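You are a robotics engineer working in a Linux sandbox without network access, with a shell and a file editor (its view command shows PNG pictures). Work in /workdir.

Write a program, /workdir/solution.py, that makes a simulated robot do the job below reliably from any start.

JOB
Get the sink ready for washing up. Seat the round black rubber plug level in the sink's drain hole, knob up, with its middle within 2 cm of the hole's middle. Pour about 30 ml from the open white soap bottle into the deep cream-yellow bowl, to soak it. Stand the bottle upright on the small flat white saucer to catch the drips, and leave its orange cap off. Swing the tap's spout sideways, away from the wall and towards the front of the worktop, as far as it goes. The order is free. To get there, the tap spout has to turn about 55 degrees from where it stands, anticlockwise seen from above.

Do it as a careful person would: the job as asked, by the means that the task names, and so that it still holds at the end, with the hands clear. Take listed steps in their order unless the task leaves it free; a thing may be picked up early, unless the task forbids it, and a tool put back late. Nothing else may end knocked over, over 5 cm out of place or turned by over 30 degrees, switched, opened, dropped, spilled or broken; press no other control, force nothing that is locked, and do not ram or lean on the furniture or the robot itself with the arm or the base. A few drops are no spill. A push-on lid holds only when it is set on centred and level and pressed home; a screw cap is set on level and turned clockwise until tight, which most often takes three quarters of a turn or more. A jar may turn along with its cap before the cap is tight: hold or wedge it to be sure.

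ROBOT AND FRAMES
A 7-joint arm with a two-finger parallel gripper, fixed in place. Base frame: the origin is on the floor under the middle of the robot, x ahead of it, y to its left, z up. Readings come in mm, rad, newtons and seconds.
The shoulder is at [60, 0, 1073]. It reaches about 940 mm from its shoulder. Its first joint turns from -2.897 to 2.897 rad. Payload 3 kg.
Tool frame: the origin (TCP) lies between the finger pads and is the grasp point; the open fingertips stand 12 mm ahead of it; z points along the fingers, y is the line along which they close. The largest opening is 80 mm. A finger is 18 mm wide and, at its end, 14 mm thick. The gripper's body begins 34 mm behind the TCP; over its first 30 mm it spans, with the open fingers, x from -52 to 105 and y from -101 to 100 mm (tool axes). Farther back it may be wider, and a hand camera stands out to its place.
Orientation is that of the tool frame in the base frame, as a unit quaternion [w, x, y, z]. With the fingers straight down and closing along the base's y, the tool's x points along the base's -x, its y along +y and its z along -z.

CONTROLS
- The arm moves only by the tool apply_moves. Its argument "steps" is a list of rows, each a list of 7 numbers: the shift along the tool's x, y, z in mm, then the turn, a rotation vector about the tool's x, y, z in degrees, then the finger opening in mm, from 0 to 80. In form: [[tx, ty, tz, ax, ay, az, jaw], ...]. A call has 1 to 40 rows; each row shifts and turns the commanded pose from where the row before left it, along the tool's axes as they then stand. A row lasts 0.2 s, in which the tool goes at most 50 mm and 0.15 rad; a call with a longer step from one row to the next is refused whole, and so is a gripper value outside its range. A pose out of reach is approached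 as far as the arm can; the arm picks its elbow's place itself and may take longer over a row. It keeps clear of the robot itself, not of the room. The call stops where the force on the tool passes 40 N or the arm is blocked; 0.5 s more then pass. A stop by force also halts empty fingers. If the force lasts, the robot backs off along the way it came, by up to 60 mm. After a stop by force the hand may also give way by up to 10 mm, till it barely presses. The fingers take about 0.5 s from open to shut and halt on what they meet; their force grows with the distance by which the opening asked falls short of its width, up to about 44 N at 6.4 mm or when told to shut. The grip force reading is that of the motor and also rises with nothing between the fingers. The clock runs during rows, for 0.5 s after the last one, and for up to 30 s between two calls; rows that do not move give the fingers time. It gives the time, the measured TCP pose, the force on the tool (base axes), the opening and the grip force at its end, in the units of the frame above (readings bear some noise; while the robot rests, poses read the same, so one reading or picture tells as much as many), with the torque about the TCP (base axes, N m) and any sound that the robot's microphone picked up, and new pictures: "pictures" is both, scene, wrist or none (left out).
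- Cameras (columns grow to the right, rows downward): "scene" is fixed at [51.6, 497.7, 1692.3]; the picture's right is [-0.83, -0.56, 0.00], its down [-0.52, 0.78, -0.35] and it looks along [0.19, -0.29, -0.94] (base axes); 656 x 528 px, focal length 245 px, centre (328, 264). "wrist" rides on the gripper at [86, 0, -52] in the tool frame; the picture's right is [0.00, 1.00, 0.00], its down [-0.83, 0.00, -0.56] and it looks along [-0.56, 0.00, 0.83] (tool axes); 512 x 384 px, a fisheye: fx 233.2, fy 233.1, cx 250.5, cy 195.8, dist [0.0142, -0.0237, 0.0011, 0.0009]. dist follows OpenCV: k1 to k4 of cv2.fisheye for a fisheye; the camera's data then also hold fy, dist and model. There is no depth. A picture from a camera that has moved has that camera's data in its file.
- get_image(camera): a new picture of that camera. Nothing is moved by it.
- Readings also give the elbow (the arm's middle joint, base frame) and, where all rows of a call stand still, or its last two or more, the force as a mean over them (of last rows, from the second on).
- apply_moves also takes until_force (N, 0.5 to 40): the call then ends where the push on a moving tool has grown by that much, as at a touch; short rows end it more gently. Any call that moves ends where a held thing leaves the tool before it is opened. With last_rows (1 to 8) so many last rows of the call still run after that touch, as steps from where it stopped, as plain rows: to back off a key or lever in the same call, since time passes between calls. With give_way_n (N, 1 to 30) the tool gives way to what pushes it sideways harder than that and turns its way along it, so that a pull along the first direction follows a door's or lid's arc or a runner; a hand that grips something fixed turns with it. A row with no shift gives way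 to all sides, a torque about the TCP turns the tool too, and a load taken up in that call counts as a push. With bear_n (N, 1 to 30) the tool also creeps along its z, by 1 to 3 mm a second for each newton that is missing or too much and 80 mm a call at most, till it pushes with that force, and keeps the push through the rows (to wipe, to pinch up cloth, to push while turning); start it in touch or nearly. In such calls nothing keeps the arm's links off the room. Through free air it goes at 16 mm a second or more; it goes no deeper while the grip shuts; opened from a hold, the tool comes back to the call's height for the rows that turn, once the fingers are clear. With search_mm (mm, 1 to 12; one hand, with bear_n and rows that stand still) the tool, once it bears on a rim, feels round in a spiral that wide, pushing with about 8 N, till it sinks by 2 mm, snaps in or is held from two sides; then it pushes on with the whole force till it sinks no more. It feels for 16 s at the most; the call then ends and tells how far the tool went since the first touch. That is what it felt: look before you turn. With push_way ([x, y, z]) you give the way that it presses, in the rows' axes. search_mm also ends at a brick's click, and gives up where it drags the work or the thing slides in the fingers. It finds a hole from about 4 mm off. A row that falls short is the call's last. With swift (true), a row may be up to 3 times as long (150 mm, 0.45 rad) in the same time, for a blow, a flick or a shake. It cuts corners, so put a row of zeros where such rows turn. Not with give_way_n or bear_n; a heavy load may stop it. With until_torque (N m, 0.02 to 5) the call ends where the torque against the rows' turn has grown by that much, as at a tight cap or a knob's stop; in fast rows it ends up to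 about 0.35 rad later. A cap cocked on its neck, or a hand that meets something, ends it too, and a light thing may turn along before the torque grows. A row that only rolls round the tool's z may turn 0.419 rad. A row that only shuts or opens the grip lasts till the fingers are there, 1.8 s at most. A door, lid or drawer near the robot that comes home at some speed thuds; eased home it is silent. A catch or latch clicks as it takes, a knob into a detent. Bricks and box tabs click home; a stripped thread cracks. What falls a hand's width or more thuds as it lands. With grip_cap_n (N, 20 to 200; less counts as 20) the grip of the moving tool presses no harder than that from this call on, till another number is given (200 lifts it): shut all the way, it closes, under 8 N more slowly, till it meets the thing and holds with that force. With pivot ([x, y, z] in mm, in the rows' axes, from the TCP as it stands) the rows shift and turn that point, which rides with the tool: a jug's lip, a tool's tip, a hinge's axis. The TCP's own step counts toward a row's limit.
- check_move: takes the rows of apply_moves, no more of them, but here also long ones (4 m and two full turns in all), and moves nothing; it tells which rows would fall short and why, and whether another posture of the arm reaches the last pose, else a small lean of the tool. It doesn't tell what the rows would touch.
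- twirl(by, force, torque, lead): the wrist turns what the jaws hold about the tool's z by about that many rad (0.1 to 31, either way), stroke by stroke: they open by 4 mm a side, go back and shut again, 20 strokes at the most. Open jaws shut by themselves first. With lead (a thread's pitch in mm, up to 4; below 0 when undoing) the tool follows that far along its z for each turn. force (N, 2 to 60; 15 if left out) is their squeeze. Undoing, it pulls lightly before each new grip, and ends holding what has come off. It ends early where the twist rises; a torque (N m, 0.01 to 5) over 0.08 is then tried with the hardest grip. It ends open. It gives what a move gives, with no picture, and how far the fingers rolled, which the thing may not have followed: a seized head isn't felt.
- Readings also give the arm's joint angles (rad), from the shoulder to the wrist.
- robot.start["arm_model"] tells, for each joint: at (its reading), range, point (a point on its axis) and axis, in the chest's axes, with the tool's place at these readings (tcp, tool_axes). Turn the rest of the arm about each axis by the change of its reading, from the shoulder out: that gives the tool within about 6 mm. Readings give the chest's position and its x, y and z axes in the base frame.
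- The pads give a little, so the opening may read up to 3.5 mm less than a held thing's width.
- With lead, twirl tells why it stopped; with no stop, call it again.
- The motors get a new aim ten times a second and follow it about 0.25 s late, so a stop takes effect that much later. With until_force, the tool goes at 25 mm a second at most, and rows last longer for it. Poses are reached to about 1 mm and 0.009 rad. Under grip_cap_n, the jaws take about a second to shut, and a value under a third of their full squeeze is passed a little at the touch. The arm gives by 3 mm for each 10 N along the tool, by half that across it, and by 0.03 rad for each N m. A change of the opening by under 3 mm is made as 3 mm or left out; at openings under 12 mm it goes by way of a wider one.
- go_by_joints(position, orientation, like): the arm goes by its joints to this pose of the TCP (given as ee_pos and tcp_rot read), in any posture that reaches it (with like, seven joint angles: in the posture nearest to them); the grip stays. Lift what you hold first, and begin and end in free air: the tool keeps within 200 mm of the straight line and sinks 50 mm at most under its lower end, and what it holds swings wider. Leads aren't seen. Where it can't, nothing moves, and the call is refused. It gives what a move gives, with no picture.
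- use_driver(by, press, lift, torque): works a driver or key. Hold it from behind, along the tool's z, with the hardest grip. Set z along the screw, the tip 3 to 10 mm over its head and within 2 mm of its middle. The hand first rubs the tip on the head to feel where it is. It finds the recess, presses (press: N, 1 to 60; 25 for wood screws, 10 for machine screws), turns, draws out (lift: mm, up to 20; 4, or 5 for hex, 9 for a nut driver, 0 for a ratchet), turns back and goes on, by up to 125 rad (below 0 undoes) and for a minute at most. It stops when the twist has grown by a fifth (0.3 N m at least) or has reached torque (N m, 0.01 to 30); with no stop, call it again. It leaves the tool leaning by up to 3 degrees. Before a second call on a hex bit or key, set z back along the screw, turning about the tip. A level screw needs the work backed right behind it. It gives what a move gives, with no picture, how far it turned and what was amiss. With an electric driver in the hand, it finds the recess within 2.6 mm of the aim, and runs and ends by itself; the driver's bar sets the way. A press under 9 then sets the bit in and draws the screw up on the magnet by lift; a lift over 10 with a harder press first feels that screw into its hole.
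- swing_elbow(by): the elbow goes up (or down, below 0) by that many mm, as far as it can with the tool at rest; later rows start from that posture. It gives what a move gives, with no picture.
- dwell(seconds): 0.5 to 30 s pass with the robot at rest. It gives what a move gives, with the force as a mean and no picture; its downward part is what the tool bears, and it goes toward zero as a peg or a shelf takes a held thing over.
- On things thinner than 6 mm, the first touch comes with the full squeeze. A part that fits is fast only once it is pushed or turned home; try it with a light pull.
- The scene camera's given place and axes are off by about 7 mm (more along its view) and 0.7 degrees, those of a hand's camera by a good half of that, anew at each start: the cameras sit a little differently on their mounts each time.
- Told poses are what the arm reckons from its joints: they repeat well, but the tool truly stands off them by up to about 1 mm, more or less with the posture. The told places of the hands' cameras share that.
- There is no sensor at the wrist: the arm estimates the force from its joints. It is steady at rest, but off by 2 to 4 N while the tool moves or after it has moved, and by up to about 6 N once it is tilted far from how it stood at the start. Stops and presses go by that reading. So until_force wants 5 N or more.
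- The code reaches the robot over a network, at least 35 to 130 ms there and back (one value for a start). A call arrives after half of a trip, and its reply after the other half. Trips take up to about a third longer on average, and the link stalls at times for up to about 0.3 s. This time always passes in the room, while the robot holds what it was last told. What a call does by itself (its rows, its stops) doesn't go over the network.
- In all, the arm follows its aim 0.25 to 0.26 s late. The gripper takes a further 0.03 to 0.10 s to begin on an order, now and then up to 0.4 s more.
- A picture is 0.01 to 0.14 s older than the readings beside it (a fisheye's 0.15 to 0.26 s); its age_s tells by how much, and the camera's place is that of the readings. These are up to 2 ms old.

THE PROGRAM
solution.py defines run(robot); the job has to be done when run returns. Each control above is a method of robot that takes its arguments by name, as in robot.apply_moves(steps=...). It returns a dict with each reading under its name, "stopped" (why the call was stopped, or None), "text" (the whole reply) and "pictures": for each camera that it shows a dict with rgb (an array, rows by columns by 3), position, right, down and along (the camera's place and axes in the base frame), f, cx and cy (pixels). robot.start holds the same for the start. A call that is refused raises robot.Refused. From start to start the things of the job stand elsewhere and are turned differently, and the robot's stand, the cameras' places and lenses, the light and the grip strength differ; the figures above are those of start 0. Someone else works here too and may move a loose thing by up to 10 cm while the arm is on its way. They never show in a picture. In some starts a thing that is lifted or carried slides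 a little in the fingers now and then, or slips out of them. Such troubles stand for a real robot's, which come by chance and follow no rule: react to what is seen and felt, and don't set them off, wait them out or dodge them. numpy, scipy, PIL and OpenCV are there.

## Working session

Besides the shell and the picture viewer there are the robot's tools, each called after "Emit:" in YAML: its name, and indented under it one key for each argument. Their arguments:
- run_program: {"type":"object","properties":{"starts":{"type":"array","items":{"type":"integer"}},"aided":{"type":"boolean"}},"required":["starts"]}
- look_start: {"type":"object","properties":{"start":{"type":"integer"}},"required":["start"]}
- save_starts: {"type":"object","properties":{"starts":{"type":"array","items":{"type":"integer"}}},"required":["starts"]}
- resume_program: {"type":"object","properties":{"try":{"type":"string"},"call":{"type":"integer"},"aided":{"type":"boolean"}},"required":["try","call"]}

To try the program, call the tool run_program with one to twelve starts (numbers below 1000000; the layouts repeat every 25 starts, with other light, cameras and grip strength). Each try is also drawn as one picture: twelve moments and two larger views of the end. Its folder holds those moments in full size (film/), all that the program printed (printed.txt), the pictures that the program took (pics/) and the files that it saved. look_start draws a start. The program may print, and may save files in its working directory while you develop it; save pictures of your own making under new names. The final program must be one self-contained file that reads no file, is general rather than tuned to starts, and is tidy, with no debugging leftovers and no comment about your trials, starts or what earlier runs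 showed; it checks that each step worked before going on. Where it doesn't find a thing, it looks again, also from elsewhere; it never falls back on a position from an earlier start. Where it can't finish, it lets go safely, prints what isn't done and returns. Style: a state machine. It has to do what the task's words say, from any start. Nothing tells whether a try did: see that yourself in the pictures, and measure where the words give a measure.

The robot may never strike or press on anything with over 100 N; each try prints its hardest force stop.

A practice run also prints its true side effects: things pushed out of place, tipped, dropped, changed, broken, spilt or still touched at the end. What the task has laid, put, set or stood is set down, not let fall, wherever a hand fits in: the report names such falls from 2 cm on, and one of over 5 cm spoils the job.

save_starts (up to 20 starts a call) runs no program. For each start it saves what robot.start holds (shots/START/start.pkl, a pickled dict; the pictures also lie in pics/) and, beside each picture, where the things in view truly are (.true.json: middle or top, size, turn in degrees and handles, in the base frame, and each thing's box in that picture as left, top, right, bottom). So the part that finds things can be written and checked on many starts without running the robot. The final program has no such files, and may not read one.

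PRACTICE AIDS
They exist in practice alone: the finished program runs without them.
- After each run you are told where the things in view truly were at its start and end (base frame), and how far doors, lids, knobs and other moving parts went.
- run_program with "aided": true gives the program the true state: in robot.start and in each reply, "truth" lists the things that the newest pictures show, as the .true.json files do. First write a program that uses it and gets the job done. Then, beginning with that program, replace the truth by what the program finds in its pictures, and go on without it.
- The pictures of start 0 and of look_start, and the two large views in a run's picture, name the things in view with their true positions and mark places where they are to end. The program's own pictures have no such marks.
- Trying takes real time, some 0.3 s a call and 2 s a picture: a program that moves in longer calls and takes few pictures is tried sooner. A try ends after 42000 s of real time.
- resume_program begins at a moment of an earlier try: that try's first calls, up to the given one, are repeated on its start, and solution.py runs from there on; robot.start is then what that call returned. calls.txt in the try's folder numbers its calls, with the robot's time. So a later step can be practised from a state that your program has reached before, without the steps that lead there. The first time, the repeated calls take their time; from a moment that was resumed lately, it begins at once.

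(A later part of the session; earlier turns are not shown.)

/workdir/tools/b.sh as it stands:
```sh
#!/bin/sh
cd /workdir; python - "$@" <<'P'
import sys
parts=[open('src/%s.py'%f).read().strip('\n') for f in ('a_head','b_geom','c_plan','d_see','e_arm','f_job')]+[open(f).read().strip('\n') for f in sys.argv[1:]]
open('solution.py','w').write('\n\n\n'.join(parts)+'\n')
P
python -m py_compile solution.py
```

```bash
cd /workdir && cat src/e_arm.py src/f_job.py
```

```text
# ---------------------------------------------------------------------------------------------- the arm

class Arm:
    """Drives the robot in the sink's frame and keeps its last reading."""

    def __init__(self, robot, room):
        self.robot, self.room, self.reading = robot, room, robot.start
        self.planner = Planner(robot.start, room)
        self.jaw = 80.0

    @property
    def tool(self):
        return inv(self.room.frame) @ tool_in(self.reading)

    @property
    def joints(self):
        return np.array(self.reading['joint angles'])

    @property
    def width(self):
        return self.reading['grip_width']

    def run(self, path, **options):
        """Takes the tool through the poses of a path, one a row, and tells why it stopped, if it did."""
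        steps = inv(np.concatenate([[self.tool], path[:-1]])) @ path
        rows = np.column_stack([place_of(steps), np.degrees(rotvec_of(steps)), np.full(len(path), self.jaw)])
        options = {option: value for option, value in options.items() if value}
        for first in range(0, len(rows), 40):
            self.reading = self.robot.apply_moves(steps=rows[first:first + 40].tolist(), **options)
            if self.reading['stopped']:
                return self.reading['stopped']
        return None

    def go(self, keys, step=40, angle=7, grip=np.eye(4), **options):
        """Takes the tool, or with a grip the thing that it holds, through key poses."""
        path = interpolate(stack([self.tool @ inv(grip), *keys]), step, angle, grip)
        stopped = self.run(path, **options)
        miss = inv(path[-1]) @ self.tool
        if stopped or norm(place_of(miss)) > 8 or norm(rotvec_of(miss)) > 0.06:
            raise Setback(stopped or 'the arm fell short')

    def feel(self, keys, force, step=2):
        """Creeps through key poses until the push has grown by force, and tells whether it has."""
        return bool(self.run(interpolate(stack([self.tool, *keys]), step, 7), until_force=force))

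    def rest(self, seconds):
        self.reading = self.robot.dwell(seconds=seconds)

    def grip(self, jaw):
        if jaw != self.jaw:
            self.jaw = float(jaw)
            self.run(stack([self.tool] * 2))

    def look(self, camera='wrist', after=0.5):
        self.rest(after)
        return self.view(self.robot.get_image(camera=camera)['pictures'][camera])

    def view(self, picture):
        """The view that a picture gives with the arm where it is now."""
        if picture.get('model') == 'fisheye':
            balls = sight_balls(self.width)
            centres, radii = transform(self.tool, balls[:, :3]), balls[:, 3]
        else:
            centres, radii = self.planner.balls(self.joints[None], self.width)
            centres, radii = centres[0], radii + 12
        return View(picture, self.room, tool_in(self.reading), (centres, radii))

    def travel(self, posture):
        """Takes the empty hand to a posture, by another way if the robot refuses one."""
        for least_spread in (0.0, 0.15, 0.3, 0.3):
            try:
                for q in self.planner.detour(self.joints, posture, self.jaw, least_spread):
                    self.swing(q)
                return
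            except self.robot.Refused:
                continue
        raise Setback('no free way for the arm')

    def swing(self, q):
        goal = self.room.frame @ self.planner.tool(q[None])[0]
        orientation = np.roll(Rotation.from_matrix(goal[:3, :3]).as_quat(), 1)
        self.reading = self.robot.go_by_joints(position=place_of(goal).tolist(), orientation=orientation.tolist(),
                                               like=q.tolist())
        if self.reading['stopped']:
            raise Setback(self.reading['stopped'])

    def reach(self, goals):
        """Takes the empty hand to the handiest of some poses, best first, and tells whether one was in reach."""
        q, which = self.planner.postures(goals, 25)
        if not len(q):
            return False
        cost = risk(self.planner.gaps(q, self.jaw), 16) + norm((q - self.joints) * Planner.EFFORT, axis=1) + 0.2 * which
        if not np.isfinite(cost).any():
            return False
        self.travel(q[cost.argmin()])
        return True

    def withdraw(self):
        """Opens the hand and takes it out of where it is, the freest way."""
        back, rise = combinations([0, 55, WITHDRAWAL], [0, 90])
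        ends = self.tool @ shift(z=-back)
        routes = stack([self.tool, ends, shift(z=rise) @ ends])
        cost, _ = self.planner.follow(np.tile(self.joints, (len(routes), 1)), interpolate(routes, 30, 18), self.jaw)
        self.run(interpolate(routes[(np.minimum(cost, 999) - 0.1 * (back + rise)).argmin()], 20, 7), until_force=15)


def tool_in(reading):
    """The tool's pose in the base frame."""
    return pose(Rotation.from_quat(np.roll(reading['tcp_rot'], -1)).as_matrix(), reading['ee_pos'])


# ---------------------------------------------------------------------------------------------- the job

SOAP = 30.0
GOALS = {'soap': 'pouring the soap into the bowl', 'bottle': 'standing the bottle on the saucer',
         'plug': 'seating the plug', 'spout': 'swinging the spout to the front'}
NEEDS = {'soap': {'bottle', 'bowl'}, 'bottle': {'bottle', 'saucer'}, 'plug': {'plug'}, 'spout': set()}
ATTEMPTS = 5

# Where each thing is sought, as pairs of corners, and the likeness from which it counts as found.
COUNTER = ((FRONT, -1050), (320, -170))
GROUNDS = {'bottle': [(*COUNTER, PLATE)], 'bowl': [(*COUNTER, PLATE)], 'saucer': [(*COUNTER, WORKTOP)],
           'plug': [(*COUNTER, PLATE), ((-130, -140), (140, 140), BASIN_FLOOR)],
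           'cap': [((-180, -570), (210, -200), PLATE)]}
FOUND = {'bottle': 0.36, 'bowl': 0.5, 'saucer': 0.5, 'plug': 0.58, 'cap': 0.45}

# How far a thing may sit from its grip: ahead, aside and up, and turned between the pads.
STANDING = [(-7, 7), (-5, 5), (-7, 7), (0, 0)]
CARRIED = {'bottle': [(0, 0), (-0.75, 0.75), (-27, 3), (-18, 18)], 'plug': [(-6, 6), (-3, 1), (-6, 3), (0, 0)]}
BOTTLE_HULL = np.vstack([circle(17, MOUTH_HEIGHT), circle(19, 171), circle(30, 125), circle(30)])


class Job:
    """The state machine. Each state returns the next one, or raises a Setback, which leads to recover."""

    def __init__(self, robot):
        self.robot = robot
        self.room = Room(robot.start['pictures']['scene']['position'])
        self.arm = Arm(robot, self.room)
        self.planner, self.things = self.arm.planner, self.room.things
        self.views = [self.arm.view(picture) for picture in robot.start['pictures'].values()]
        self.sink_known = self.surveyed = False
        self.poured = self.seated = self.swung = False
        self.goal = None
        self.setbacks = dict.fromkeys([None, *GOALS], 0)
        self.freed = set()
        self.name = self.plan = self.freeing = None  # The thing to take, how, and whether just to move it clear.
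        self.grip = self.first_grip = self.first_width = None  # How the held thing sits, and how it sat at first.

    def run(self):
        state = self.find_sink
        for _ in range(200):
            try:
                state = state()
            except (Setback, self.robot.Refused) as setback:
                print(f'{state.__name__}: {setback}')
                self.setbacks[self.goal] += 1
                state = self.recover if self.setbacks[self.goal] <= 2 * ATTEMPTS else None
            if state is None:
                break
        self.let_go()
        for goal in self.undone():
            print('Not done:', GOALS[goal])
        if not self.undone():
            print('All done.')

    def undone(self):
        stood = NEEDS['bottle'] <= set(self.things) and norm((self.things['bottle'] - self.things['saucer'])[:2]) < 11
        done = {'soap': self.poured, 'bottle': stood, 'plug': self.seated, 'spout': self.swung}
        return [goal for goal in GOALS if not done[goal]]

    # ------------------------------------------------------------------------------------------ states

    def find_sink(self):
        """Finds the sink roughly, and rolls the hand for other views until it does."""
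        self.room.frame = np.eye(4)
        self.room.mounts = {camera: np.eye(4) for camera in self.room.mounts}
        roll = -np.sign(self.arm.joints[6]) * 0.9 * np.eye(7)[6]
        for _ in range(4):
            frame, fit = sink_guess(self.views)
            if fit > 0.4:
                self.room.frame = frame
                settle_sink(self.room, self.views, (16, 8, 4))
                return self.survey
            self.arm.go(self.planner.tool((self.arm.joints + roll)[None]))
            self.views += [self.arm.look(), self.arm.look('scene')]
        print('The sink is not to be seen.')
        return None

    def survey(self):
        """Looks over the sink from above and places everything, with more views from elsewhere while a thing is missing."""
        self.goal, views = None, []
        self.arm.grip(80)
        for swerve in (0, 35, -35):
            for poses in lookouts(swerve):
                if self.arm.reach(poses):
                    views.append(self.arm.look())
            views.append(self.arm.look('scene'))
            if not self.sink_known:
                self.views += views
                if settle_sink(self.room, self.views, (12, 6, 3, 2, 2)) < 0.6:
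                    raise Setback("the sink's edges don't fit the pictures")
                self.sink_known = True
            self.place_things(views)
            if self.room.spout is not None and set().union(*NEEDS.values()) <= set(self.things):
                break
        self.surveyed = True
        return self.choose

    def choose(self):
        """Picks the next goal. The job ends when a fresh survey leaves none that can be reached."""
        for self.goal in self.undone():
            if self.setbacks[self.goal] < ATTEMPTS and NEEDS[self.goal] <= set(self.things):
                self.surveyed = False
                self.name = 'bottle' if self.goal == 'soap' else self.goal
                return self.swing_spout if self.goal == 'spout' else self.plan_grasp
        return None if self.surveyed else self.survey

    def plan_grasp(self):
        """Plans the grasp for the goal, or one that first moves the thing to where it is easier to take."""
        name = self.name
        if name == 'plug':
            tasks = [(drain_routes(), True)]
        else:
            tasks = [(pour_routes(self.things['bowl']), False)] if self.goal == 'soap' else []
            tasks += [(self.saucer_routes(), True)] if 'saucer' in self.things else []
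        self.plan, self.freeing = self.planner.pick(self.arm.joints, name, WORKING_GRIPS[name], tasks), False
        cost = self.plan.cost if self.plan else np.inf
        if cost > (999 if name in self.freed else 20):
            plan = self.planner.pick(self.arm.joints, name, FREEING_GRIPS[name], [(free_routes(self.room, name), True)])
            if plan and plan.cost + 8 < cost:
                self.plan, self.freeing = plan, True
        if not self.plan:
            raise Setback(f'no grasp of the {name} is in reach')
        return self.close_in

    def close_in(self):
        """Brings the open hand round the thing in stages, and starts over if the thing has been moved."""
        name, planned, trail = self.name, self.things[self.name], []
        self.arm.grip(OPENING[name])
        self.arm.travel(self.plan.hover)
        for stage in range(1, APPROACH_KEYS):
            trail.append(self.arm.tool)
            if not self.refind(name, [self.arm.look()]) or norm(self.things[name] - planned) > 12:
                self.arm.go(trail[::-1])
                if not self.refind(name, [self.arm.look(), self.arm.look('scene')], 130):
                    raise Setback(f'the {name} is no longer where it was')
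                print(f'The {name} has been moved.')
                return self.plan_grasp
            grasp = upright(self.things[name], self.plan.heading) @ self.plan.grip
            self.arm.go([approach(name, grasp)[stage]], 20, until_force=15 if stage == APPROACH_KEYS - 1 else None)
        return self.grasp

    def grasp(self):
        """Shuts the fingers, checks what they hold and lifts it off."""
        name, grip = self.name, self.plan.grip
        if name == 'bottle' and held_grip(name, self.arm.look(), grip, STANDING)[1] < 0.25:
            raise Setback("the bottle isn't between the fingers")
        self.arm.grip(0)
        self.arm.rest(0.5)
        width = 2 * MOUTH_RADIUS + 3 if name == 'bottle' and self.freeing else HELD_WIDTH[name] - 1
        if abs(self.arm.width - width) > 4.5:
            raise Setback(f'the fingers have shut to {self.arm.width:.0f} mm, which is not on the {name}')
        if name == 'bottle':
            grip = held_grip(name, self.arm.look(), grip, STANDING)[0]
        self.grip, self.first_grip, self.first_width = grip, grip, self.arm.width
        self.arm.go([shift(z=14) @ self.arm.tool], 7)
        self.check_grip()
        if self.freeing:
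            return self.move_clear
        return {'soap': self.pour, 'bottle': self.stand_bottle, 'plug': self.seat_plug}[self.goal]

    def move_clear(self):
        """Puts the held thing down on a free spot of the drainer."""
        self.freed.add(self.name)
        route = self.start_route(free_routes(self.room, self.name))[1]
        place = place_of(route[-1]) - SET_DOWN * Z
        self.lower(route[-1])
        self.things[self.name] = place
        if not self.refind(self.name, self.release()):
            raise Setback(f"the {self.name} isn't where it was put")
        return self.choose

    def pour(self):
        """Tilts the bottle over the bowl until the soap is at its neck, then tips it out in small doses."""
        routes = pour_routes(self.things['bowl'])
        number = self.start_route(routes, release=False)[0]
        pouring = Pouring(self, POUR_HEADINGS[number], POUR_SIDES[number])
        try:
            self.poured = pouring.prime() and pouring.dose()
        finally:
            pouring.right()
        if self.poured:
            self.goal = 'bottle'
            return self.stand_bottle if 'saucer' in self.things else self.move_clear
        if not self.refind('bowl', pouring.views + [self.arm.look('scene')], 130):
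            raise Setback('the bowl is no longer where it was')
        print('The bowl has been moved.')
        return self.pour

    def stand_bottle(self):
        """Sets the bottle down in the middle of the saucer."""
        route = self.start_route(self.saucer_routes())[1]
        if self.saucer_gone():
            return self.follow_saucer
        height = self.lower(route[-1]) - self.things['saucer'][2]
        if self.saucer_gone() or (abs(height - SAUCER_FLOOR) > 5 and self.setbacks['bottle'] < 2):
            self.carry([route[0]])
            return self.follow_saucer
        self.things['bottle'] = self.things['saucer'] + SAUCER_FLOOR * Z
        views = self.release()
        if not self.refind('bottle', views):
            raise Setback("the bottle isn't standing where it was put")
        for view in views:
            view.hide(self.things['bottle'] + BOTTLE_HULL)
        if not self.refind('saucer', views, 130) or 'bottle' in self.undone():
            raise Setback("the bottle isn't in the middle of the saucer")
        return self.choose

    def follow_saucer(self):
        """Takes the bottle aside to see where the saucer is now."""
        self.setbacks['bottle'] += 1
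        if self.setbacks['bottle'] >= ATTEMPTS:
            raise Setback("the bottle doesn't come to stand on the saucer")
        print("The saucer isn't under the bottle.")
        here = self.arm.tool @ inv(self.grip)
        routes = stack([here @ shift(*combinations([-80, 0], [-220, 220]), 30)] * 2)
        self.start_route(routes, release=False)
        if not self.refind('saucer', [self.look_past(), self.look_past('scene')], 130):
            raise Setback('the saucer is no longer where it was')
        return self.stand_bottle

    def seat_plug(self):
        """Takes the plug down to the drain, which it sights on the way, and seats it."""
        routes = drain_routes()
        route, views = self.start_route(routes[:, 2:] if self.things['plug'][2] < 800 else routes)[1], []
        for key in route[1:-1]:
            self.carry([key])
            views.append(self.check_grip())
        views[-1].hide(transform(self.arm.tool @ inv(self.grip), np.vstack([circle(33), circle(33, 6)])))
        drain, fit = search('drain', views[-2:], (-8, -8, BASIN_FLOOR), (8, 8, BASIN_FLOOR), 1)
        if fit < 0.35:
            raise Setback("the drain isn't to be seen")
        if abs(self.lower(shift(*drain[:2]) @ route[-1]) - PLUG_SEAT) > 6:
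            raise Setback("the plug doesn't come down on the drain")
        self.things['plug'] = vectors(*drain[:2], PLUG_SEAT)
        views = self.release()[-1:]
        self.arm.go([shift(z=60) @ route[-4 if len(route) > 3 else 0] @ self.first_grip])
        if not self.check_seat(views + [self.arm.look()]) or not self.seated:
            raise Setback("the plug doesn't sit level in the drain")
        return self.choose

    def swing_spout(self):
        """Takes the spout between loose fingers and leads it round until it meets its stop."""
        if self.room.spout is None:
            raise Setback("the spout isn't to be seen")
        routes, grips = spout_routes(self.room.spout)
        q, which = self.planner.postures(routes[:, 0], 30)
        cost = self.planner.follow(q, interpolate(routes[which], 30, 15), 70, 'spout')[0]
        cost += norm((q - self.arm.joints) * Planner.EFFORT, axis=1)
        if not np.isfinite(cost).any():
            raise Setback('the spout is out of reach')
        grip = grips[which[cost.argmin()]]
        self.arm.grip(70)
        self.arm.travel(q[cost.argmin()])
        self.arm.go([upright(TAP, self.room.spout) @ grip], 20, until_force=15)
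        self.arm.grip(0)
        self.arm.rest(0.5)
        if not 16 < self.arm.width < 28:
            raise Setback(f'the fingers have shut to {self.arm.width:.0f} mm, which is not on the spout')
        self.arm.grip(self.arm.width + 7)
        for force in (12, 22, 32):
            stopped = self.arm.feel(upright(TAP, np.linspace(self.room.spout, SPOUT_FRONT + 12, 20)[1:]) @ grip, force, 4)
            self.room.spout = heading_of(self.arm.tool @ inv(grip)) % 360
            self.swung = stopped and self.room.spout > SPOUT_FRONT - 1.5
            if self.swung:
                break
        self.arm.grip(70)
        self.arm.go([shift(z=80) @ self.arm.tool], 25)
        if not self.swung:
            raise Setback("the spout hasn't come to its stop")
        return self.choose

    def recover(self):
        """Gets the hand empty and clear after a setback, and has everything looked for anew."""
        if not self.sink_known:
            return self.find_sink if self.setbacks[None] < ATTEMPTS else None
        self.arm.rest(1.0)
        if self.holding() and self.setbacks[self.goal] <= ATTEMPTS + 1 and not self.over_free_ground():
            return self.move_clear
        self.let_go()
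        self.arm.withdraw()
        return self.survey if self.setbacks[None] < ATTEMPTS else None

    # ------------------------------------------------------------------------------------------ looking

    def place_things(self, views):
        """Places the spout and the loose things by some views, and forgets those that they don't show."""
        heading, fit = spout_heading(views)
        if fit > 0.3:
            self.room.spout, self.swung = heading, self.swung and heading > SPOUT_FRONT - 7
        for name, grounds in GROUNDS.items():
            if name == 'plug' and self.check_seat(views):
                continue
            place, fit = max((search(name, views, (*low, height), (*high, height)) for low, high, height in grounds),
                             key=lambda found: found[1])
            self.things.pop(name, None)
            if fit > FOUND[name]:
                self.things[name] = place
        if {'bottle', 'saucer'} <= set(self.things) and norm(self.things['bottle'] - self.things['saucer']) < 40:
            self.things['bottle'][2] = WORKTOP + SAUCER_FLOOR
            self.refind('bottle', views)

    def refind(self, name, views, reach=24):
        """Corrects a thing's place by some views, and tells whether they show it within reach of the last one."""
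        span = vectors(reach, reach, 0)
        model = 'seated plug' if name == 'plug' and abs(self.things[name][2] - PLUG_SEAT) < 6 else name
        place, fit = search(model, views, self.things[name] - span, self.things[name] + span, 2)
        if fit > FOUND[name]:
            self.things[name] = place
        return fit > FOUND[name]

    def check_seat(self, views):
        """Notes whether the plug is seated, and tells whether it is at the drain at all."""
        plug, fit = plug_in_drain(views)
        self.seated = fit > 0.45 and norm(place_of(plug)[:2]) < 10 and plug[2, 2] > np.cos(np.radians(7))
        if fit > 0.45:
            self.things['plug'] = place_of(plug @ shift(z=24)) - 24 * Z
        return fit > 0.45

    def look_past(self, camera='wrist', after=0.5):
        """A view without the part that the held bottle hides."""
        view = self.arm.look(camera, after)
        view.hide(transform(self.arm.tool @ inv(self.grip), BOTTLE_HULL))
        return view

    def saucer_gone(self):
        """Whether the scene camera has the saucer's place in view and doesn't see it there."""
        view, place = self.look_past('scene'), self.things['saucer']
        if view.agreement(edges_of('saucer', upright(place), view))[1] < 0.4:
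            return False
        seen, fit = search('saucer', [view], place - (24, 24, 0), place + (24, 24, 0), 2)
        return fit < 0.35 or norm(seen - place) > 16

    # ------------------------------------------------------------------------------------------ handling

    def holding(self):
        return self.grip is not None and self.arm.width > 10

    def check_grip(self):
        """Corrects the grip by a look at the held thing, and returns that view."""
        view = self.arm.look()
        if self.arm.width < self.first_width - 4:
            raise Setback(f'the {self.name} has slipped')
        if self.name == 'bottle' or self.arm.tool[2, 3] > self.things['plug'][2] + 45:
            grip, fit = held_grip(self.name, view, self.first_grip, CARRIED[self.name])
            if fit > (0.3 if self.name == 'bottle' else 0.65):
                self.grip = grip
        return view

    def saucer_routes(self):
        return put_routes(self.things['saucer'] + SAUCER_FLOOR * Z, CARRY_HEIGHTS[:1])

    def carry(self, keys):
        self.arm.go(keys, 30, 6, self.grip)

    def start_route(self, routes, release=True):
        """Carries the held thing to the start of the best route, and returns that route's number and keys."""
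        cost = self.planner.carry(self.arm.joints[None], self.grip[None], self.name, routes, release)[0][0]
        if not np.isfinite(cost).any():
            raise Setback(f'no free way for the {self.name}')
        route = routes[cost.argmin()]
        for key in lead_in(self.arm.tool @ inv(self.grip), route[0])[1:]:
            self.carry([key])
            self.check_grip()
        return cost.argmin(), route

    def lower(self, over):
        """Lowers the held thing by way of a pose until it is borne, and returns the height of its foot."""
        self.arm.go([over], 20, 6, self.grip)
        self.check_grip()
        self.carry([over])
        if not self.arm.feel([shift(z=-SET_DOWN - 18) @ self.arm.tool], 7):
            raise Setback(f'nothing bears the {self.name}')
        return (self.arm.tool @ inv(self.grip))[2, 3]

    def release(self):
        """Opens the hand, draws it back and returns the views on the way."""
        self.arm.grip(OPENING[self.name])
        self.grip, views = None, []
        for _ in range(2):
            self.arm.go([self.arm.tool @ shift(z=-WITHDRAWAL / 2)], 20)
            views.append(self.arm.look())
        return views

    def over_free_ground(self):
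        """Whether the held thing can be set down straight below."""
        x, y, _ = place_of(self.arm.tool @ inv(self.grip))
        beside = self.room.distance(vectors(x, y, PLATE + 8), self.name, np.inf) > OUTLINES[self.name][0][0] + 3
        return beside and x > FRONT + 45 and y < -215 and self.arm.tool[2, 3] < PLATE + 240

    def let_go(self):
        """Sets down what the hand still holds, and opens it."""
        if self.holding():
            self.arm.feel([shift(z=-230) @ self.arm.tool], 7, 4)
        self.arm.grip(OPENING.get(self.name, 70))
        self.grip = None


class Pouring:
    """Works the held bottle over the bowl, with the lip over the bowl's middle at every tilt."""

    def __init__(self, job, heading, side):
        self.job, self.arm, self.heading, self.side = job, job.arm, heading, side
        self.bowl = job.things['bowl']
        self.tilt, self.soap, self.views = 0.0, 0.0, []

    def pose(self, tilt):
        return pouring_pose(self.bowl, self.heading, self.side, tilt)

    def tip(self, tilt):
        keys = self.pose(np.linspace(self.tilt, tilt, 2 + int(abs(tilt - self.tilt) / 8))[1:])
        self.tilt = tilt
        self.arm.go(keys, 25, 4, self.job.grip)

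    def watch(self, after):
        """Looks into the bowl and notes the soap in it. Returns the view, or None if the bowl isn't under the lip."""
        view = self.job.look_past(after=after)
        if self.arm.width < 40:
            raise Setback('the bottle has slipped')
        near = upright(search('bowl', [view], self.bowl - (12, 12, 0), self.bowl + (12, 12, 0), 1.5)[0])
        bowl = refine('bowl', [view], lambda values: near @ shift(*values), [4, 4, 6])
        fit, seen = view.agreement(edges_of('bowl', bowl, view), 1.5)
        if seen > 0.1 and fit < 0.45 * seen:
            return None
        self.soap = soap_in_bowl(view, place_of(bowl) if seen > 0.1 else self.bowl)
        return view

    def prime(self):
        """Tilts until the soap runs into the neck. Tells whether the bowl has stayed in its place."""
        dry = None
        for tilt in [50, *np.arange(62, 71, 4), *np.arange(72, 100, 1.5)]:
            self.tip(tilt)
            view = self.watch(0.8)
            if not view:
                return False
            warmth = neck_warmth(view, self.arm.tool @ inv(self.job.grip), self.side)
            if dry is None:
                dry, before = warmth, self.soap
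            elif warmth < dry - 0.25 or self.soap > before + 3:
                return True
        raise Setback('no soap comes')

    def dose(self):
        """Dips the bottle briefly, a little deeper while little comes, until the bowl holds enough."""
        depth, deepest = self.tilt, self.tilt + 14
        while self.soap < SOAP - 2.5:
            if depth > deepest:
                raise Setback('too little soap comes')
            before, self.tilt = self.soap, depth - 3
            stopped = self.arm.run(self.pose(np.array([depth] * 5 + [self.tilt])) @ self.job.grip)
            if stopped:
                raise Setback(stopped)
            if not self.watch(1.0):
                return False
            depth += 0.8 if not self.soap else 0.4 if self.soap < before + 3.5 else 0
        print(f'Poured about {self.soap:.0f} ml.')
        return True

    def right(self):
        """Stands the bottle up again, with pauses for the lip to drain, and keeps the views of the bowl on the way."""
        for tilt in (self.tilt - 7, 62, 45):
            if 0 < tilt < self.tilt:
                self.tip(tilt)
                self.views.append(self.job.look_past(after=1.5))
        self.tip(0)


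def run(robot):
    Job(robot).run()
```

```bash
cd /workdir && cat exp/dev.py exp/x_press.py
```

```text
# ======== development wrapper
import pickle, traceback, time as _time
NAMES={'bottle':'dish soap bottle','bowl':'yellow cereal bowl','saucer':'saucer','plug':'sink plug','cap':'lid'}
np.set_printoptions(precision=1,suppress=True,linewidth=220)
LOG=open('log.txt','w',buffering=1); _print=print
def log(*a): _print(*a,file=LOG)
def print(*a): log('PRINT',*a); _print(*[str(x)[:110] for x in a])
class Spy:
    def __init__(s,robot):
        s.robot=robot; s.start=robot.start; s.Refused=robot.Refused; s.T={}; s.pics=[]; s.tag='start'; s.job=None; s.n=0; s.calls=0; s.true=None; s.note(robot.start,'start')
    def K(s): return s.job.room.frame if s.job else np.eye(4)
    def note(s,r,what):
        for x in r.get('truth') or []: s.T[x['name']]=x
        if s.true is None and 'kitchen sink bowl' in s.T:
            k=s.T['kitchen sink bowl']; s.true=upright([*k['top'][:2],0],k['yaw']+180)
        if 'ee_pos' in r: s.last=r
        r0=s.last; t=inv(s.K())@tool_in(r0)
        if what[:5] not in('dwell',) or r.get('stopped'): log(s.calls,s.tag,what,'t',r0['time'],'p',place_of(t),'z',(t[:3,2]*100).round().astype(int),'F',s.K()[:3,:3].T@r0['force'],'w',r0['grip_width'],r0['gripper_force'],('q %s'%np.degrees(r0['joint angles']).round().astype(int)) if what[:5]=='go_by' else '','pic%d'%s.n if r.get('pictures') else '','STOP '+r['stopped'] if r.get('stopped') else '')
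        for c,p in (r.get('pictures') or {}).items():
            d={k:v for k,v in p.items() if k!='rgb'}; d.update(cam=c,n=s.n,tag=s.tag,tool=tool_in(r0),q=r0['joint angles'],width=r0['grip_width'],time=r0['time'],T=dict(s.T),seen=[x['name'] for x in r.get('truth') or []])
            if s.job: d.update(grip=s.job.grip,name=s.job.name,things={k:v.copy() for k,v in s.job.things.items()})
            s.pics.append(d)
        if r.get('pictures'): s.n+=1
    def __getattr__(s,name):
        def call(**kw):
            try: r=getattr(s.robot,name)(**kw)
            except s.Refused as e: log('REFUSED',name,e); raise
            s.calls+=1; s.note(r,name[:5]+str(len(kw.get('steps',[])))); return r
        return call
    def place(s,name):
        if NAMES.get(name) not in s.T: return None
        x=s.T[NAMES[name]]; return transform(inv(s.K()),np.array([[*x['centre'][:2],x['foot_top_z'][0]]]))[0]
SPY=None
def wrap_state(name):
    f=getattr(Job,name)
    def g(self):
        SPY.tag=name; log('STATE',name,self.goal,{k:v.round().tolist() for k,v in self.things.items()},self.room.spout); t=_time.process_time()
        try: return f(self)
        finally:
            log('CPU',name,round(_time.process_time()-t,1))
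            if name=='plan_grasp' and self.plan: log('PLAN',self.name,self.freeing,self.plan.heading,round(self.plan.cost,1),self.plan.grip[:3,2])
            if name in('survey','find_sink') and SPY.true is not None: e=inv(SPY.true)@self.room.frame; log('FRAME err',place_of(e),round(heading_of(e),2),place_of(self.room.mounts['wrist']))
    g.__name__=name; setattr(Job,name,g)
for _n in 'find_sink survey choose plan_grasp close_in grasp move_clear pour stand_bottle follow_saucer seat_plug swing_spout recover'.split(): wrap_state(_n)
def wrap_fn(name,fmt):
    f=globals()[name]
    def g(*a,**k):
        r=f(*a,**k); log('  ',name,*fmt(r,*a)); return r
    globals()[name]=g
wrap_fn('search',lambda r,name,views,*a:(name,len(views),r[0],'%.2f'%r[1],'true',SPY.place(name.split()[-1])))
wrap_fn('held_grip',lambda r,name,view,grip,spans:(name,place_of(grip@inv(r[0])),'piv %.1f'%np.degrees(rotvec_of(grip@inv(r[0]))[1]),'%.2f'%r[1]))
wrap_fn('plug_in_drain',lambda r,v:(place_of(r[0]),'tilt %.1f'%np.degrees(np.arccos(min(1,r[0][2,2]))),'%.2f'%r[1],'true',SPY.place('plug'),SPY.T.get('sink plug',{}).get('tilt')))
wrap_fn('spout_heading',lambda r,v:(r[0],'%.2f'%r[1]))
wrap_fn('soap_in_bowl',lambda r,v,b:('%.1f'%r,b))
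wrap_fn('neck_warmth',lambda r,v,b,s:('%.2f'%r,'tilt %.1f'%np.degrees(np.arccos(b[2,2]))))
wrap_fn('settle_sink',lambda r,*a:('%.2f'%r,))
wrap_fn('sink_guess',lambda r,*a:('%.2f'%r[1],))
_lower=Job.lower
def lower(self,over):
    h=_lower(self,over); log('TOUCH',self.name,round(h,1),'true',SPY.place(self.name)); after_lower(self); return h
Job.lower=lower
def after_lower(job): pass
def before(job): pass
def after(job): pass
def run(robot):
    global SPY
    SPY=Spy(robot); job=None
    try:
        job=SPY.job=Job(SPY); before(job); job.run(); after(job)
    except Exception: log(traceback.format_exc()); _print(traceback.format_exc()[-400:])
    pickle.dump(dict(pics=SPY.pics,frame=job.room.frame,mounts=job.room.mounts,start={k:v for k,v in robot.start.items() if k!='pictures'}),open('meta.pkl','wb'))
def after_lower(job):
    if job.name=='plug' and job.arm.tool[2,3]<850:
        z0=job.arm.tool[2,3]; job.arm.feel([shift(z=-26)@job.arm.tool],29,1); F=job.arm.reading['force']; job.arm.look(); _print('press',F,round(job.arm.tool[2,3]-z0,1),SPY.place('plug'))
        job.arm.go([shift(z=z0-job.arm.tool[2,3])@job.arm.tool],3)
```

```bash
cd /workdir && tools/b.sh exp/dev.py exp/x_press.py && wc -l solution.py
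```

```text
1410 solution.py
```

Emit:
run_program:
  starts: [0]
  aided: true

```text
start 0: the program ran to its end; ended at 331 s after 266 calls; force stops 0; side effects: none; picture: runs/015_start0/film.png
truly, at the start (base frame, mm): sink plug middle [419.0, 446.0, 915.0], turned -13.0 degrees; kitchen sink bowl top [223.0, 608.0, 749.0], turned -135.0 degrees; dish soap bottle middle [551.0, 311.0, 996.0], turned 132.0 degrees; yellow cereal bowl middle [442.0, 234.0, 932.0], turned -136.0 degrees; saucer middle [722.0, 33.0, 912.0], turned -152.0 degrees; tap spout middle [395.0, 608.0, 1085.0], turned to 20.0 degrees (shut -10.0, open 75.0)
truly, at the end (base frame, mm): sink plug middle [223.0, 609.0, 777.0], turned -1.0 degrees; kitchen sink bowl top [223.0, 608.0, 749.0], turned -135.0 degrees; dish soap bottle middle [720.0, 35.0, 1002.0], turned 88.0 degrees; yellow cereal bowl middle [442.0, 234.0, 932.0], turned -136.0 degrees; saucer middle [722.0, 33.0, 912.0], turned -152.0 degrees; tap spout middle [427.0, 545.0, 1085.0], turned to 75.0 degrees (shut -10.0, open 75.0); kitchen tap lever middle [465.0, 537.0, 1000.0], turned to -0.0 degrees (shut 0.0, open 28.0); lid middle [679.0, 354.0, 910.0], turned -135.0 degrees
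truly, parts that move: tap spout turns from -10 (shut) to 75 (open) degrees: 20 at the start, 20 to 75 on the way, 75 at the end; kitchen tap lever turns from 0 (shut) to 28 (open) degrees: -0 at the start, -0 to -0 on the way, -0 at the end; kettle lid turns from 0 (shut) to 80 (open) degrees: -0 at the start, -0 to -0 on the way, -0 at the end; kettle switch turns from 0 (shut) to 14 (open) degrees: 0 at the start, 0 to 0 on the way, 0 at the end; sink wall cupboard flap turns from 0 (shut) to 88 (open) degrees: 0 at the start, 0 to 0 on the way, 0 at the end
Poured about 29 ml.
The plug has been moved.
The plug has been moved.
press [0.6, 0.7, 2.1] -0.4 [  1.4   0.4 762. ]
All done.
```

View /workdir/runs/015_start0/film.png

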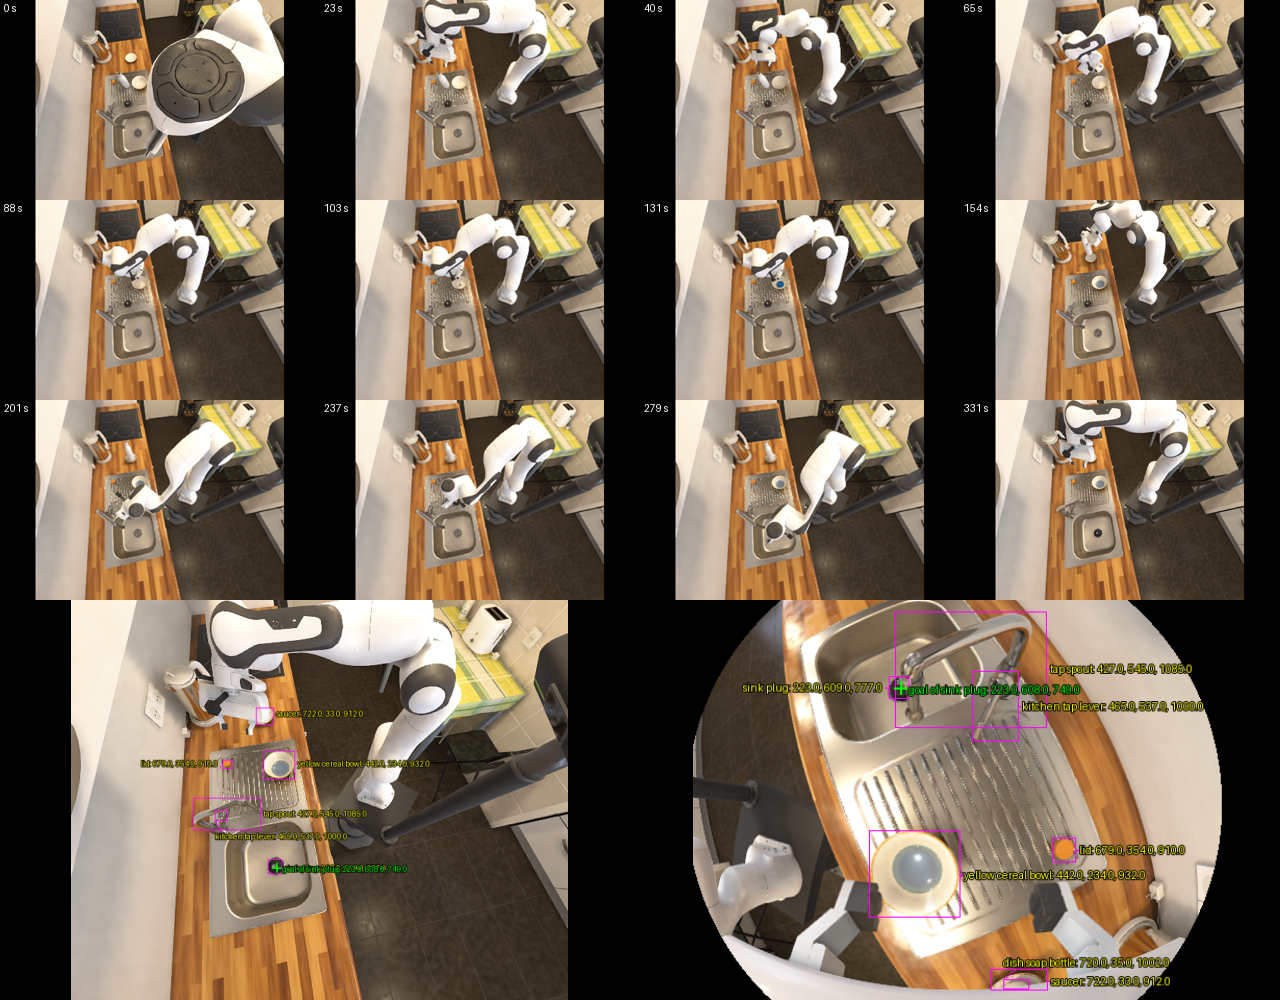

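```bash
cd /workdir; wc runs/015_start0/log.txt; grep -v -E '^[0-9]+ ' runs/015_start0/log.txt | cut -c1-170
```

```text
  353  6345 31554 runs/015_start0/log.txt
STATE find_sink None {} None
   sink_guess 0.77
   settle_sink 0.86
CPU find_sink 0.7
FRAME err [ 0.7 -4.8  0. ] -0.03 [-0.6 -0.2  2.3]
STATE survey None {} None
   settle_sink 0.89
   spout_heading 135.0 0.41
   search bottle 4 [  23.4 -442.2  902. ] 0.52 true [  22.4 -442.3  902. ]
   search bowl 4 [-108.6 -418.6  902. ] 0.74 true [-109.1 -419.6  902. ]
   search saucer 4 [ -53.7 -758.4  900. ] 0.84 true [ -53.5 -759.7  900. ]
   plug_in_drain [ -0.6  -4.4 763. ] tilt 29.2 0.39 true [  24.6 -253.5  902. ] 0
   search plug 4 [  23.9 -252.7  902. ] 0.87 true [  24.6 -253.5  902. ]
   search plug 4 [  7.9  -2.4 749. ] 0.47 true [  24.6 -253.5  902. ]
   search cap 4 [ 142.7 -501.6  902. ] 0.82 true [ 143.2 -502.5  902. ]
CPU survey 6.9
FRAME err [-0.7  0.3  0. ] 0.04 [ 0.6 -3.3  0.6]
STATE choose None {'bottle': [23.0, -442.0, 902.0], 'bowl': [-109.0, -419.0, 902.0], 'saucer': [-54.0, -758.0, 900.0], 'plug': [24.0, -253.0, 902.0], 'cap': [143.0, -502.
CPU choose 0.0
STATE plan_grasp soap {'bottle': [23.0, -442.0, 902.0], 'bowl': [-109.0, -419.0, 902.0], 'saucer': [-54.0, -758.0, 900.0], 'plug': [24.0, -253.0, 902.0], 'cap': [143.0, -
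CPU plan_grasp 4.0
PLAN bottle False 75.0 5.5 [ 0.9  0.  -0.3]
STATE close_in soap {'bottle': [23.0, -442.0, 902.0], 'bowl': [-109.0, -419.0, 902.0], 'saucer': [-54.0, -758.0, 900.0], 'plug': [24.0, -253.0, 902.0], 'cap': [143.0, -50
   search bottle 1 [  23.7 -442.3  902. ] 0.66 true [  22.4 -442.3  902. ]
   search bottle 1 [  23.9 -442.9  902. ] 0.70 true [  22.4 -442.3  902. ]
   search bottle 1 [  24.2 -443.   902. ] 0.72 true [  22.4 -442.3  902. ]
   search bottle 1 [  24.3 -443.2  902. ] 0.74 true [  22.4 -442.3  902. ]
CPU close_in 0.4
STATE grasp soap {'bottle': [24.0, -443.0, 902.0], 'bowl': [-109.0, -419.0, 902.0], 'saucer': [-54.0, -758.0, 900.0], 'plug': [24.0, -253.0, 902.0], 'cap': [143.0, -502.0
   held_grip bottle [-0.2 -0.3 -0.9] piv -0.1 0.69
   held_grip bottle [-0.6 -1.5 -1.3] piv 0.0 0.61
   held_grip bottle [-0.2 -0.2 -0.1] piv 0.1 0.63
CPU grasp 0.4
STATE pour soap {'bottle': [24.0, -443.0, 902.0], 'bowl': [-109.0, -419.0, 902.0], 'saucer': [-54.0, -758.0, 900.0], 'plug': [24.0, -253.0, 902.0], 'cap': [143.0, -502.0,
   held_grip bottle [ 0.1 -0.  -0.1] piv -0.0 0.66
   held_grip bottle [-0.  -0.2  0.1] piv 0.0 0.67
   search bowl 1 [-108.2 -419.3  902. ] 0.73 true [-109.1 -419.6  902. ]
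   soap_in_bowl 0.0 [-108.1 -419.2  902. ]
   neck_warmth 0.10 tilt 50.1
   search bowl 1 [-108.2 -419.5  902. ] 0.76 true [-109.1 -419.6  902. ]
   soap_in_bowl 0.0 [-108.3 -419.5  902.2]
   neck_warmth 0.07 tilt 61.8
   search bowl 1 [-108.2 -419.6  902. ] 0.76 true [-109.1 -419.6  902. ]
   soap_in_bowl 0.0 [-108.3 -419.6  902.2]
   neck_warmth 0.09 tilt 66.3
   search bowl 1 [-108.1 -419.8  902. ] 0.72 true [-109.1 -419.6  902. ]
   soap_in_bowl 0.0 [-108.1 -419.9  902.1]
   neck_warmth 0.10 tilt 70.1
   search bowl 1 [-108.2 -419.8  902. ] 0.69 true [-109.1 -419.6  902. ]
   soap_in_bowl 0.0 [-108.2 -419.8  902. ]
   neck_warmth 0.10 tilt 72.0
   search bowl 1 [-108.4 -420.   902. ] 0.69 true [-109.1 -419.6  902. ]
   soap_in_bowl 0.0 [-108.4 -420.   902.1]
   neck_warmth 0.10 tilt 73.4
   search bowl 1 [-108.3 -419.8  902. ] 0.65 true [-109.1 -419.6  902. ]
   soap_in_bowl 0.0 [-108.4 -420.   901.7]
   neck_warmth 0.09 tilt 75.2
   search bowl 1 [-107.9 -420.1  902. ] 0.64 true [-109.1 -419.6  902. ]
   soap_in_bowl 0.0 [-107.9 -420.1  902. ]
   neck_warmth 0.10 tilt 76.3
   search bowl 1 [-107.8 -419.7  902. ] 0.62 true [-109.1 -419.6  902. ]
   soap_in_bowl 0.0 [-108.  -419.9  901.8]
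   neck_warmth -0.12 tilt 78.1
   search bowl 1 [-108.  -419.8  902. ] 0.62 true [-109.1 -419.6  902. ]
   soap_in_bowl 0.0 [-108.1 -419.9  901.9]
   neck_warmth -0.50 tilt 79.4
   search bowl 1 [-107.8 -420.1  902. ] 0.64 true [-109.1 -419.6  902. ]
   soap_in_bowl 0.0 [-107.9 -420.1  902. ]
   search bowl 1 [-107.8 -419.5  902. ] 0.65 true [-109.1 -419.6  902. ]
   soap_in_bowl 0.0 [-108.  -419.9  901.6]
   search bowl 1 [-108.2 -419.7  902. ] 0.63 true [-109.1 -419.6  902. ]
   soap_in_bowl 0.0 [-108.2 -419.7  902. ]
   search bowl 1 [-108. -420.  902.] 0.62 true [-109.1 -419.6  902. ]
   soap_in_bowl 0.0 [-108.  -420.   901.9]
   search bowl 1 [-108.  -419.7  902. ] 0.62 true [-109.1 -419.6  902. ]
   soap_in_bowl 0.0 [-108.1 -419.9  901.8]
   search bowl 1 [-108.  -419.8  902. ] 0.60 true [-109.1 -419.6  902. ]
   soap_in_bowl 3.9 [-108.  -419.8  902. ]
   search bowl 1 [-108.2 -420.   902. ] 0.60 true [-109.1 -419.6  902. ]
   soap_in_bowl 3.9 [-108.3 -420.1  901.9]
   search bowl 1 [-108.  -419.9  902. ] 0.62 true [-109.1 -419.6  902. ]
   soap_in_bowl 3.3 [-108. -420.  902.]
   search bowl 1 [-107.8 -419.5  902. ] 0.62 true [-109.1 -419.6  902. ]
   soap_in_bowl 11.6 [-108.  -419.7  901.8]
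   search bowl 1 [-107.8 -419.4  902. ] 0.60 true [-109.1 -419.6  902. ]
   soap_in_bowl 19.2 [-108.  -419.7  901.8]
   search bowl 1 [-107.9 -419.5  902. ] 0.62 true [-109.1 -419.6  902. ]
   soap_in_bowl 19.2 [-108.1 -419.7  901.9]
   search bowl 1 [-107.7 -419.8  902. ] 0.60 true [-109.1 -419.6  902. ]
   soap_in_bowl 19.3 [-107.9 -420.1  901.8]
   search bowl 1 [-107.8 -419.6  902. ] 0.63 true [-109.1 -419.6  902. ]
   soap_in_bowl 28.5 [-108.  -419.9  901.8]
PRINT Poured about 29 ml.
CPU pour 2.0
STATE stand_bottle bottle {'bottle': [24.0, -443.0, 902.0], 'bowl': [-109.0, -419.0, 902.0], 'saucer': [-54.0, -758.0, 900.0], 'plug': [24.0, -253.0, 902.0], 'cap': [143.
   held_grip bottle [ 0.5 -0.5 -0. ] piv -0.2 0.69
   held_grip bottle [ 0.7 -0.7 -0.2] piv -0.4 0.65
   search saucer 1 [ -52.8 -756.8  900. ] 0.78 true [ -53.5 -759.7  900. ]
   held_grip bottle [ 0.4 -0.5 -0.2] piv -0.2 0.65
TOUCH bottle 907.1 true [ -53.5 -756.9  908. ]
   search saucer 1 [ -52.  -755.5  900. ] 0.75 true [ -53.5 -759.7  900. ]
   search bottle 2 [ -53.3 -759.   908. ] 0.64 true [ -53.5 -756.9  908. ]
   search saucer 2 [ -52.3 -759.8  900. ] 0.81 true [ -53.5 -759.7  900. ]
CPU stand_bottle 0.7
STATE choose bottle {'bottle': [-53.0, -759.0, 908.0], 'bowl': [-109.0, -419.0, 902.0], 'saucer': [-52.0, -760.0, 900.0], 'plug': [24.0, -253.0, 902.0], 'cap': [143.0, -5
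CPU choose 0.0
STATE plan_grasp plug {'bottle': [-53.0, -759.0, 908.0], 'bowl': [-109.0, -419.0, 902.0], 'saucer': [-52.0, -760.0, 900.0], 'plug': [24.0, -253.0, 902.0], 'cap': [143.0, 
CPU plan_grasp 12.0
PLAN plug True -52.5 5.0 [ 0.6  0.  -0.8]
STATE close_in plug {'bottle': [-53.0, -759.0, 908.0], 'bowl': [-109.0, -419.0, 902.0], 'saucer': [-52.0, -760.0, 900.0], 'plug': [24.0, -253.0, 902.0], 'cap': [143.0, -5
   search plug 1 [  23.4 -253.9  902. ] 0.82 true [  24.6 -253.5  902. ]
   search plug 1 [  23.3 -253.8  902. ] 0.82 true [  24.6 -253.5  902. ]
   search plug 1 [  23.1 -253.8  902. ] 0.82 true [  24.6 -253.5  902. ]
   search plug 1 [   0.8 -262.3  902. ] 0.31 true [ -53.9 -255.6  902. ]
   search plug 2 [ -54.9 -256.4  902. ] 0.72 true [ -53.9 -255.6  902. ]
PRINT The plug has been moved.
CPU close_in 0.4
STATE plan_grasp plug {'bottle': [-53.0, -759.0, 908.0], 'bowl': [-109.0, -419.0, 902.0], 'saucer': [-52.0, -760.0, 900.0], 'plug': [-55.0, -256.0, 902.0], 'cap': [143.0,
CPU plan_grasp 4.1
PLAN plug False -60.0 7.1 [ 0.2  0.  -1. ]
STATE close_in plug {'bottle': [-53.0, -759.0, 908.0], 'bowl': [-109.0, -419.0, 902.0], 'saucer': [-52.0, -760.0, 900.0], 'plug': [-55.0, -256.0, 902.0], 'cap': [143.0, -
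   search plug 1 [ -53.2 -254.2  902. ] 0.79 true [ -53.9 -255.6  902. ]
   search plug 1 [ -53.  -254.2  902. ] 0.78 true [ -53.9 -255.6  902. ]
   search plug 1 [ -52.6 -254.4  902. ] 0.67 true [ -53.9 -255.6  902. ]
   search plug 1 [ -52.8 -253.9  902. ] 0.57 true [ -53.9 -255.6  902. ]
   search plug 2 [ -53.  -254.3  902. ] 0.76 true [ -53.9 -255.6  902. ]
PRINT The plug has been moved.
CPU close_in 0.4
STATE plan_grasp plug {'bottle': [-53.0, -759.0, 908.0], 'bowl': [-109.0, -419.0, 902.0], 'saucer': [-52.0, -760.0, 900.0], 'plug': [-53.0, -254.0, 902.0], 'cap': [143.0,
CPU plan_grasp 4.1
PLAN plug False -52.5 7.1 [ 0.2  0.  -1. ]
STATE close_in plug {'bottle': [-53.0, -759.0, 908.0], 'bowl': [-109.0, -419.0, 902.0], 'saucer': [-52.0, -760.0, 900.0], 'plug': [-53.0, -254.0, 902.0], 'cap': [143.0, -
   search plug 1 [ -53.2 -254.   902. ] 0.77 true [ -53.9 -255.6  902. ]
   search plug 1 [ -52.9 -254.1  902. ] 0.77 true [ -53.9 -255.6  902. ]
   search plug 1 [ -52.9 -254.   902. ] 0.69 true [ -53.9 -255.6  902. ]
   search plug 1 [ -53.  -253.9  902. ] 0.59 true [ -53.9 -255.6  902. ]
CPU close_in 0.3
STATE grasp plug {'bottle': [-53.0, -759.0, 908.0], 'bowl': [-109.0, -419.0, 902.0], 'saucer': [-52.0, -760.0, 900.0], 'plug': [-53.0, -254.0, 902.0], 'cap': [143.0, -502
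CPU grasp 0.0
STATE seat_plug plug {'bottle': [-53.0, -759.0, 908.0], 'bowl': [-109.0, -419.0, 902.0], 'saucer': [-52.0, -760.0, 900.0], 'plug': [-53.0, -254.0, 902.0], 'cap': [143.0, 
   held_grip plug [ 1.9  2.1 -0.6] piv 0.0 0.77
   held_grip plug [ 1.2  2.3 -0.2] piv 0.0 0.82
   held_grip plug [1.  2.  0.2] piv -0.0 0.82
   search drain 2 [  2.3   0.8 749. ] 0.59 true None
TOUCH plug 762.9 true [  1.4  -1.  762. ]
   plug_in_drain [  1.9   1.5 763. ] tilt 2.0 0.81 true [  1.4   0.4 762. ] 1
CPU seat_plug 0.6
STATE choose plug {'bottle': [-53.0, -759.0, 908.0], 'bowl': [-109.0, -419.0, 902.0], 'saucer': [-52.0, -760.0, 900.0], 'plug': [2.0, 2.0, 763.0], 'cap': [143.0, -502.0, 
CPU choose 0.0
STATE swing_spout spout {'bottle': [-53.0, -759.0, 908.0], 'bowl': [-109.0, -419.0, 902.0], 'saucer': [-52.0, -760.0, 900.0], 'plug': [2.0, 2.0, 763.0], 'cap': [143.0, -5
CPU swing_spout 0.3
STATE choose spout {'bottle': [-53.0, -759.0, 908.0], 'bowl': [-109.0, -419.0, 902.0], 'saucer': [-52.0, -760.0, 900.0], 'plug': [2.0, 2.0, 763.0], 'cap': [143.0, -502.0,
CPU choose 0.0
STATE survey spout {'bottle': [-53.0, -759.0, 908.0], 'bowl': [-109.0, -419.0, 902.0], 'saucer': [-52.0, -760.0, 900.0], 'plug': [2.0, 2.0, 763.0], 'cap': [143.0, -502.0,
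   spout_heading 190.0 0.27
   search bottle 4 [ -47.5 -758.7  902. ] 0.61 true [ -53.5 -756.9  908. ]
   search bowl 4 [-108.2 -418.4  902. ] 0.75 true [-109.1 -419.6  902. ]
   search saucer 4 [ -53.7 -757.6  900. ] 0.71 true [ -53.5 -759.7  900. ]
   plug_in_drain [  1.5   0.7 763. ] tilt 5.1 0.62 true [  1.4   0.4 762. ] 1
   search cap 4 [ 141.8 -501.3  902. ] 0.88 true [ 143.2 -502.5  902. ]
   search bottle 4 [ -53.8 -755.4  908. ] 0.64 true [ -53.5 -756.9  908. ]
CPU survey 4.5
FRAME err [-0.7  0.3  0. ] 0.04 [ 0.6 -3.3  0.6]
STATE choose None {'plug': [-1.0, 1.0, 763.0], 'bottle': [-54.0, -755.0, 908.0], 'bowl': [-108.0, -418.0, 902.0], 'saucer': [-54.0, -758.0, 900.0], 'cap': [142.0, -501.0,
CPU choose 0.0
PRINT All done.
```

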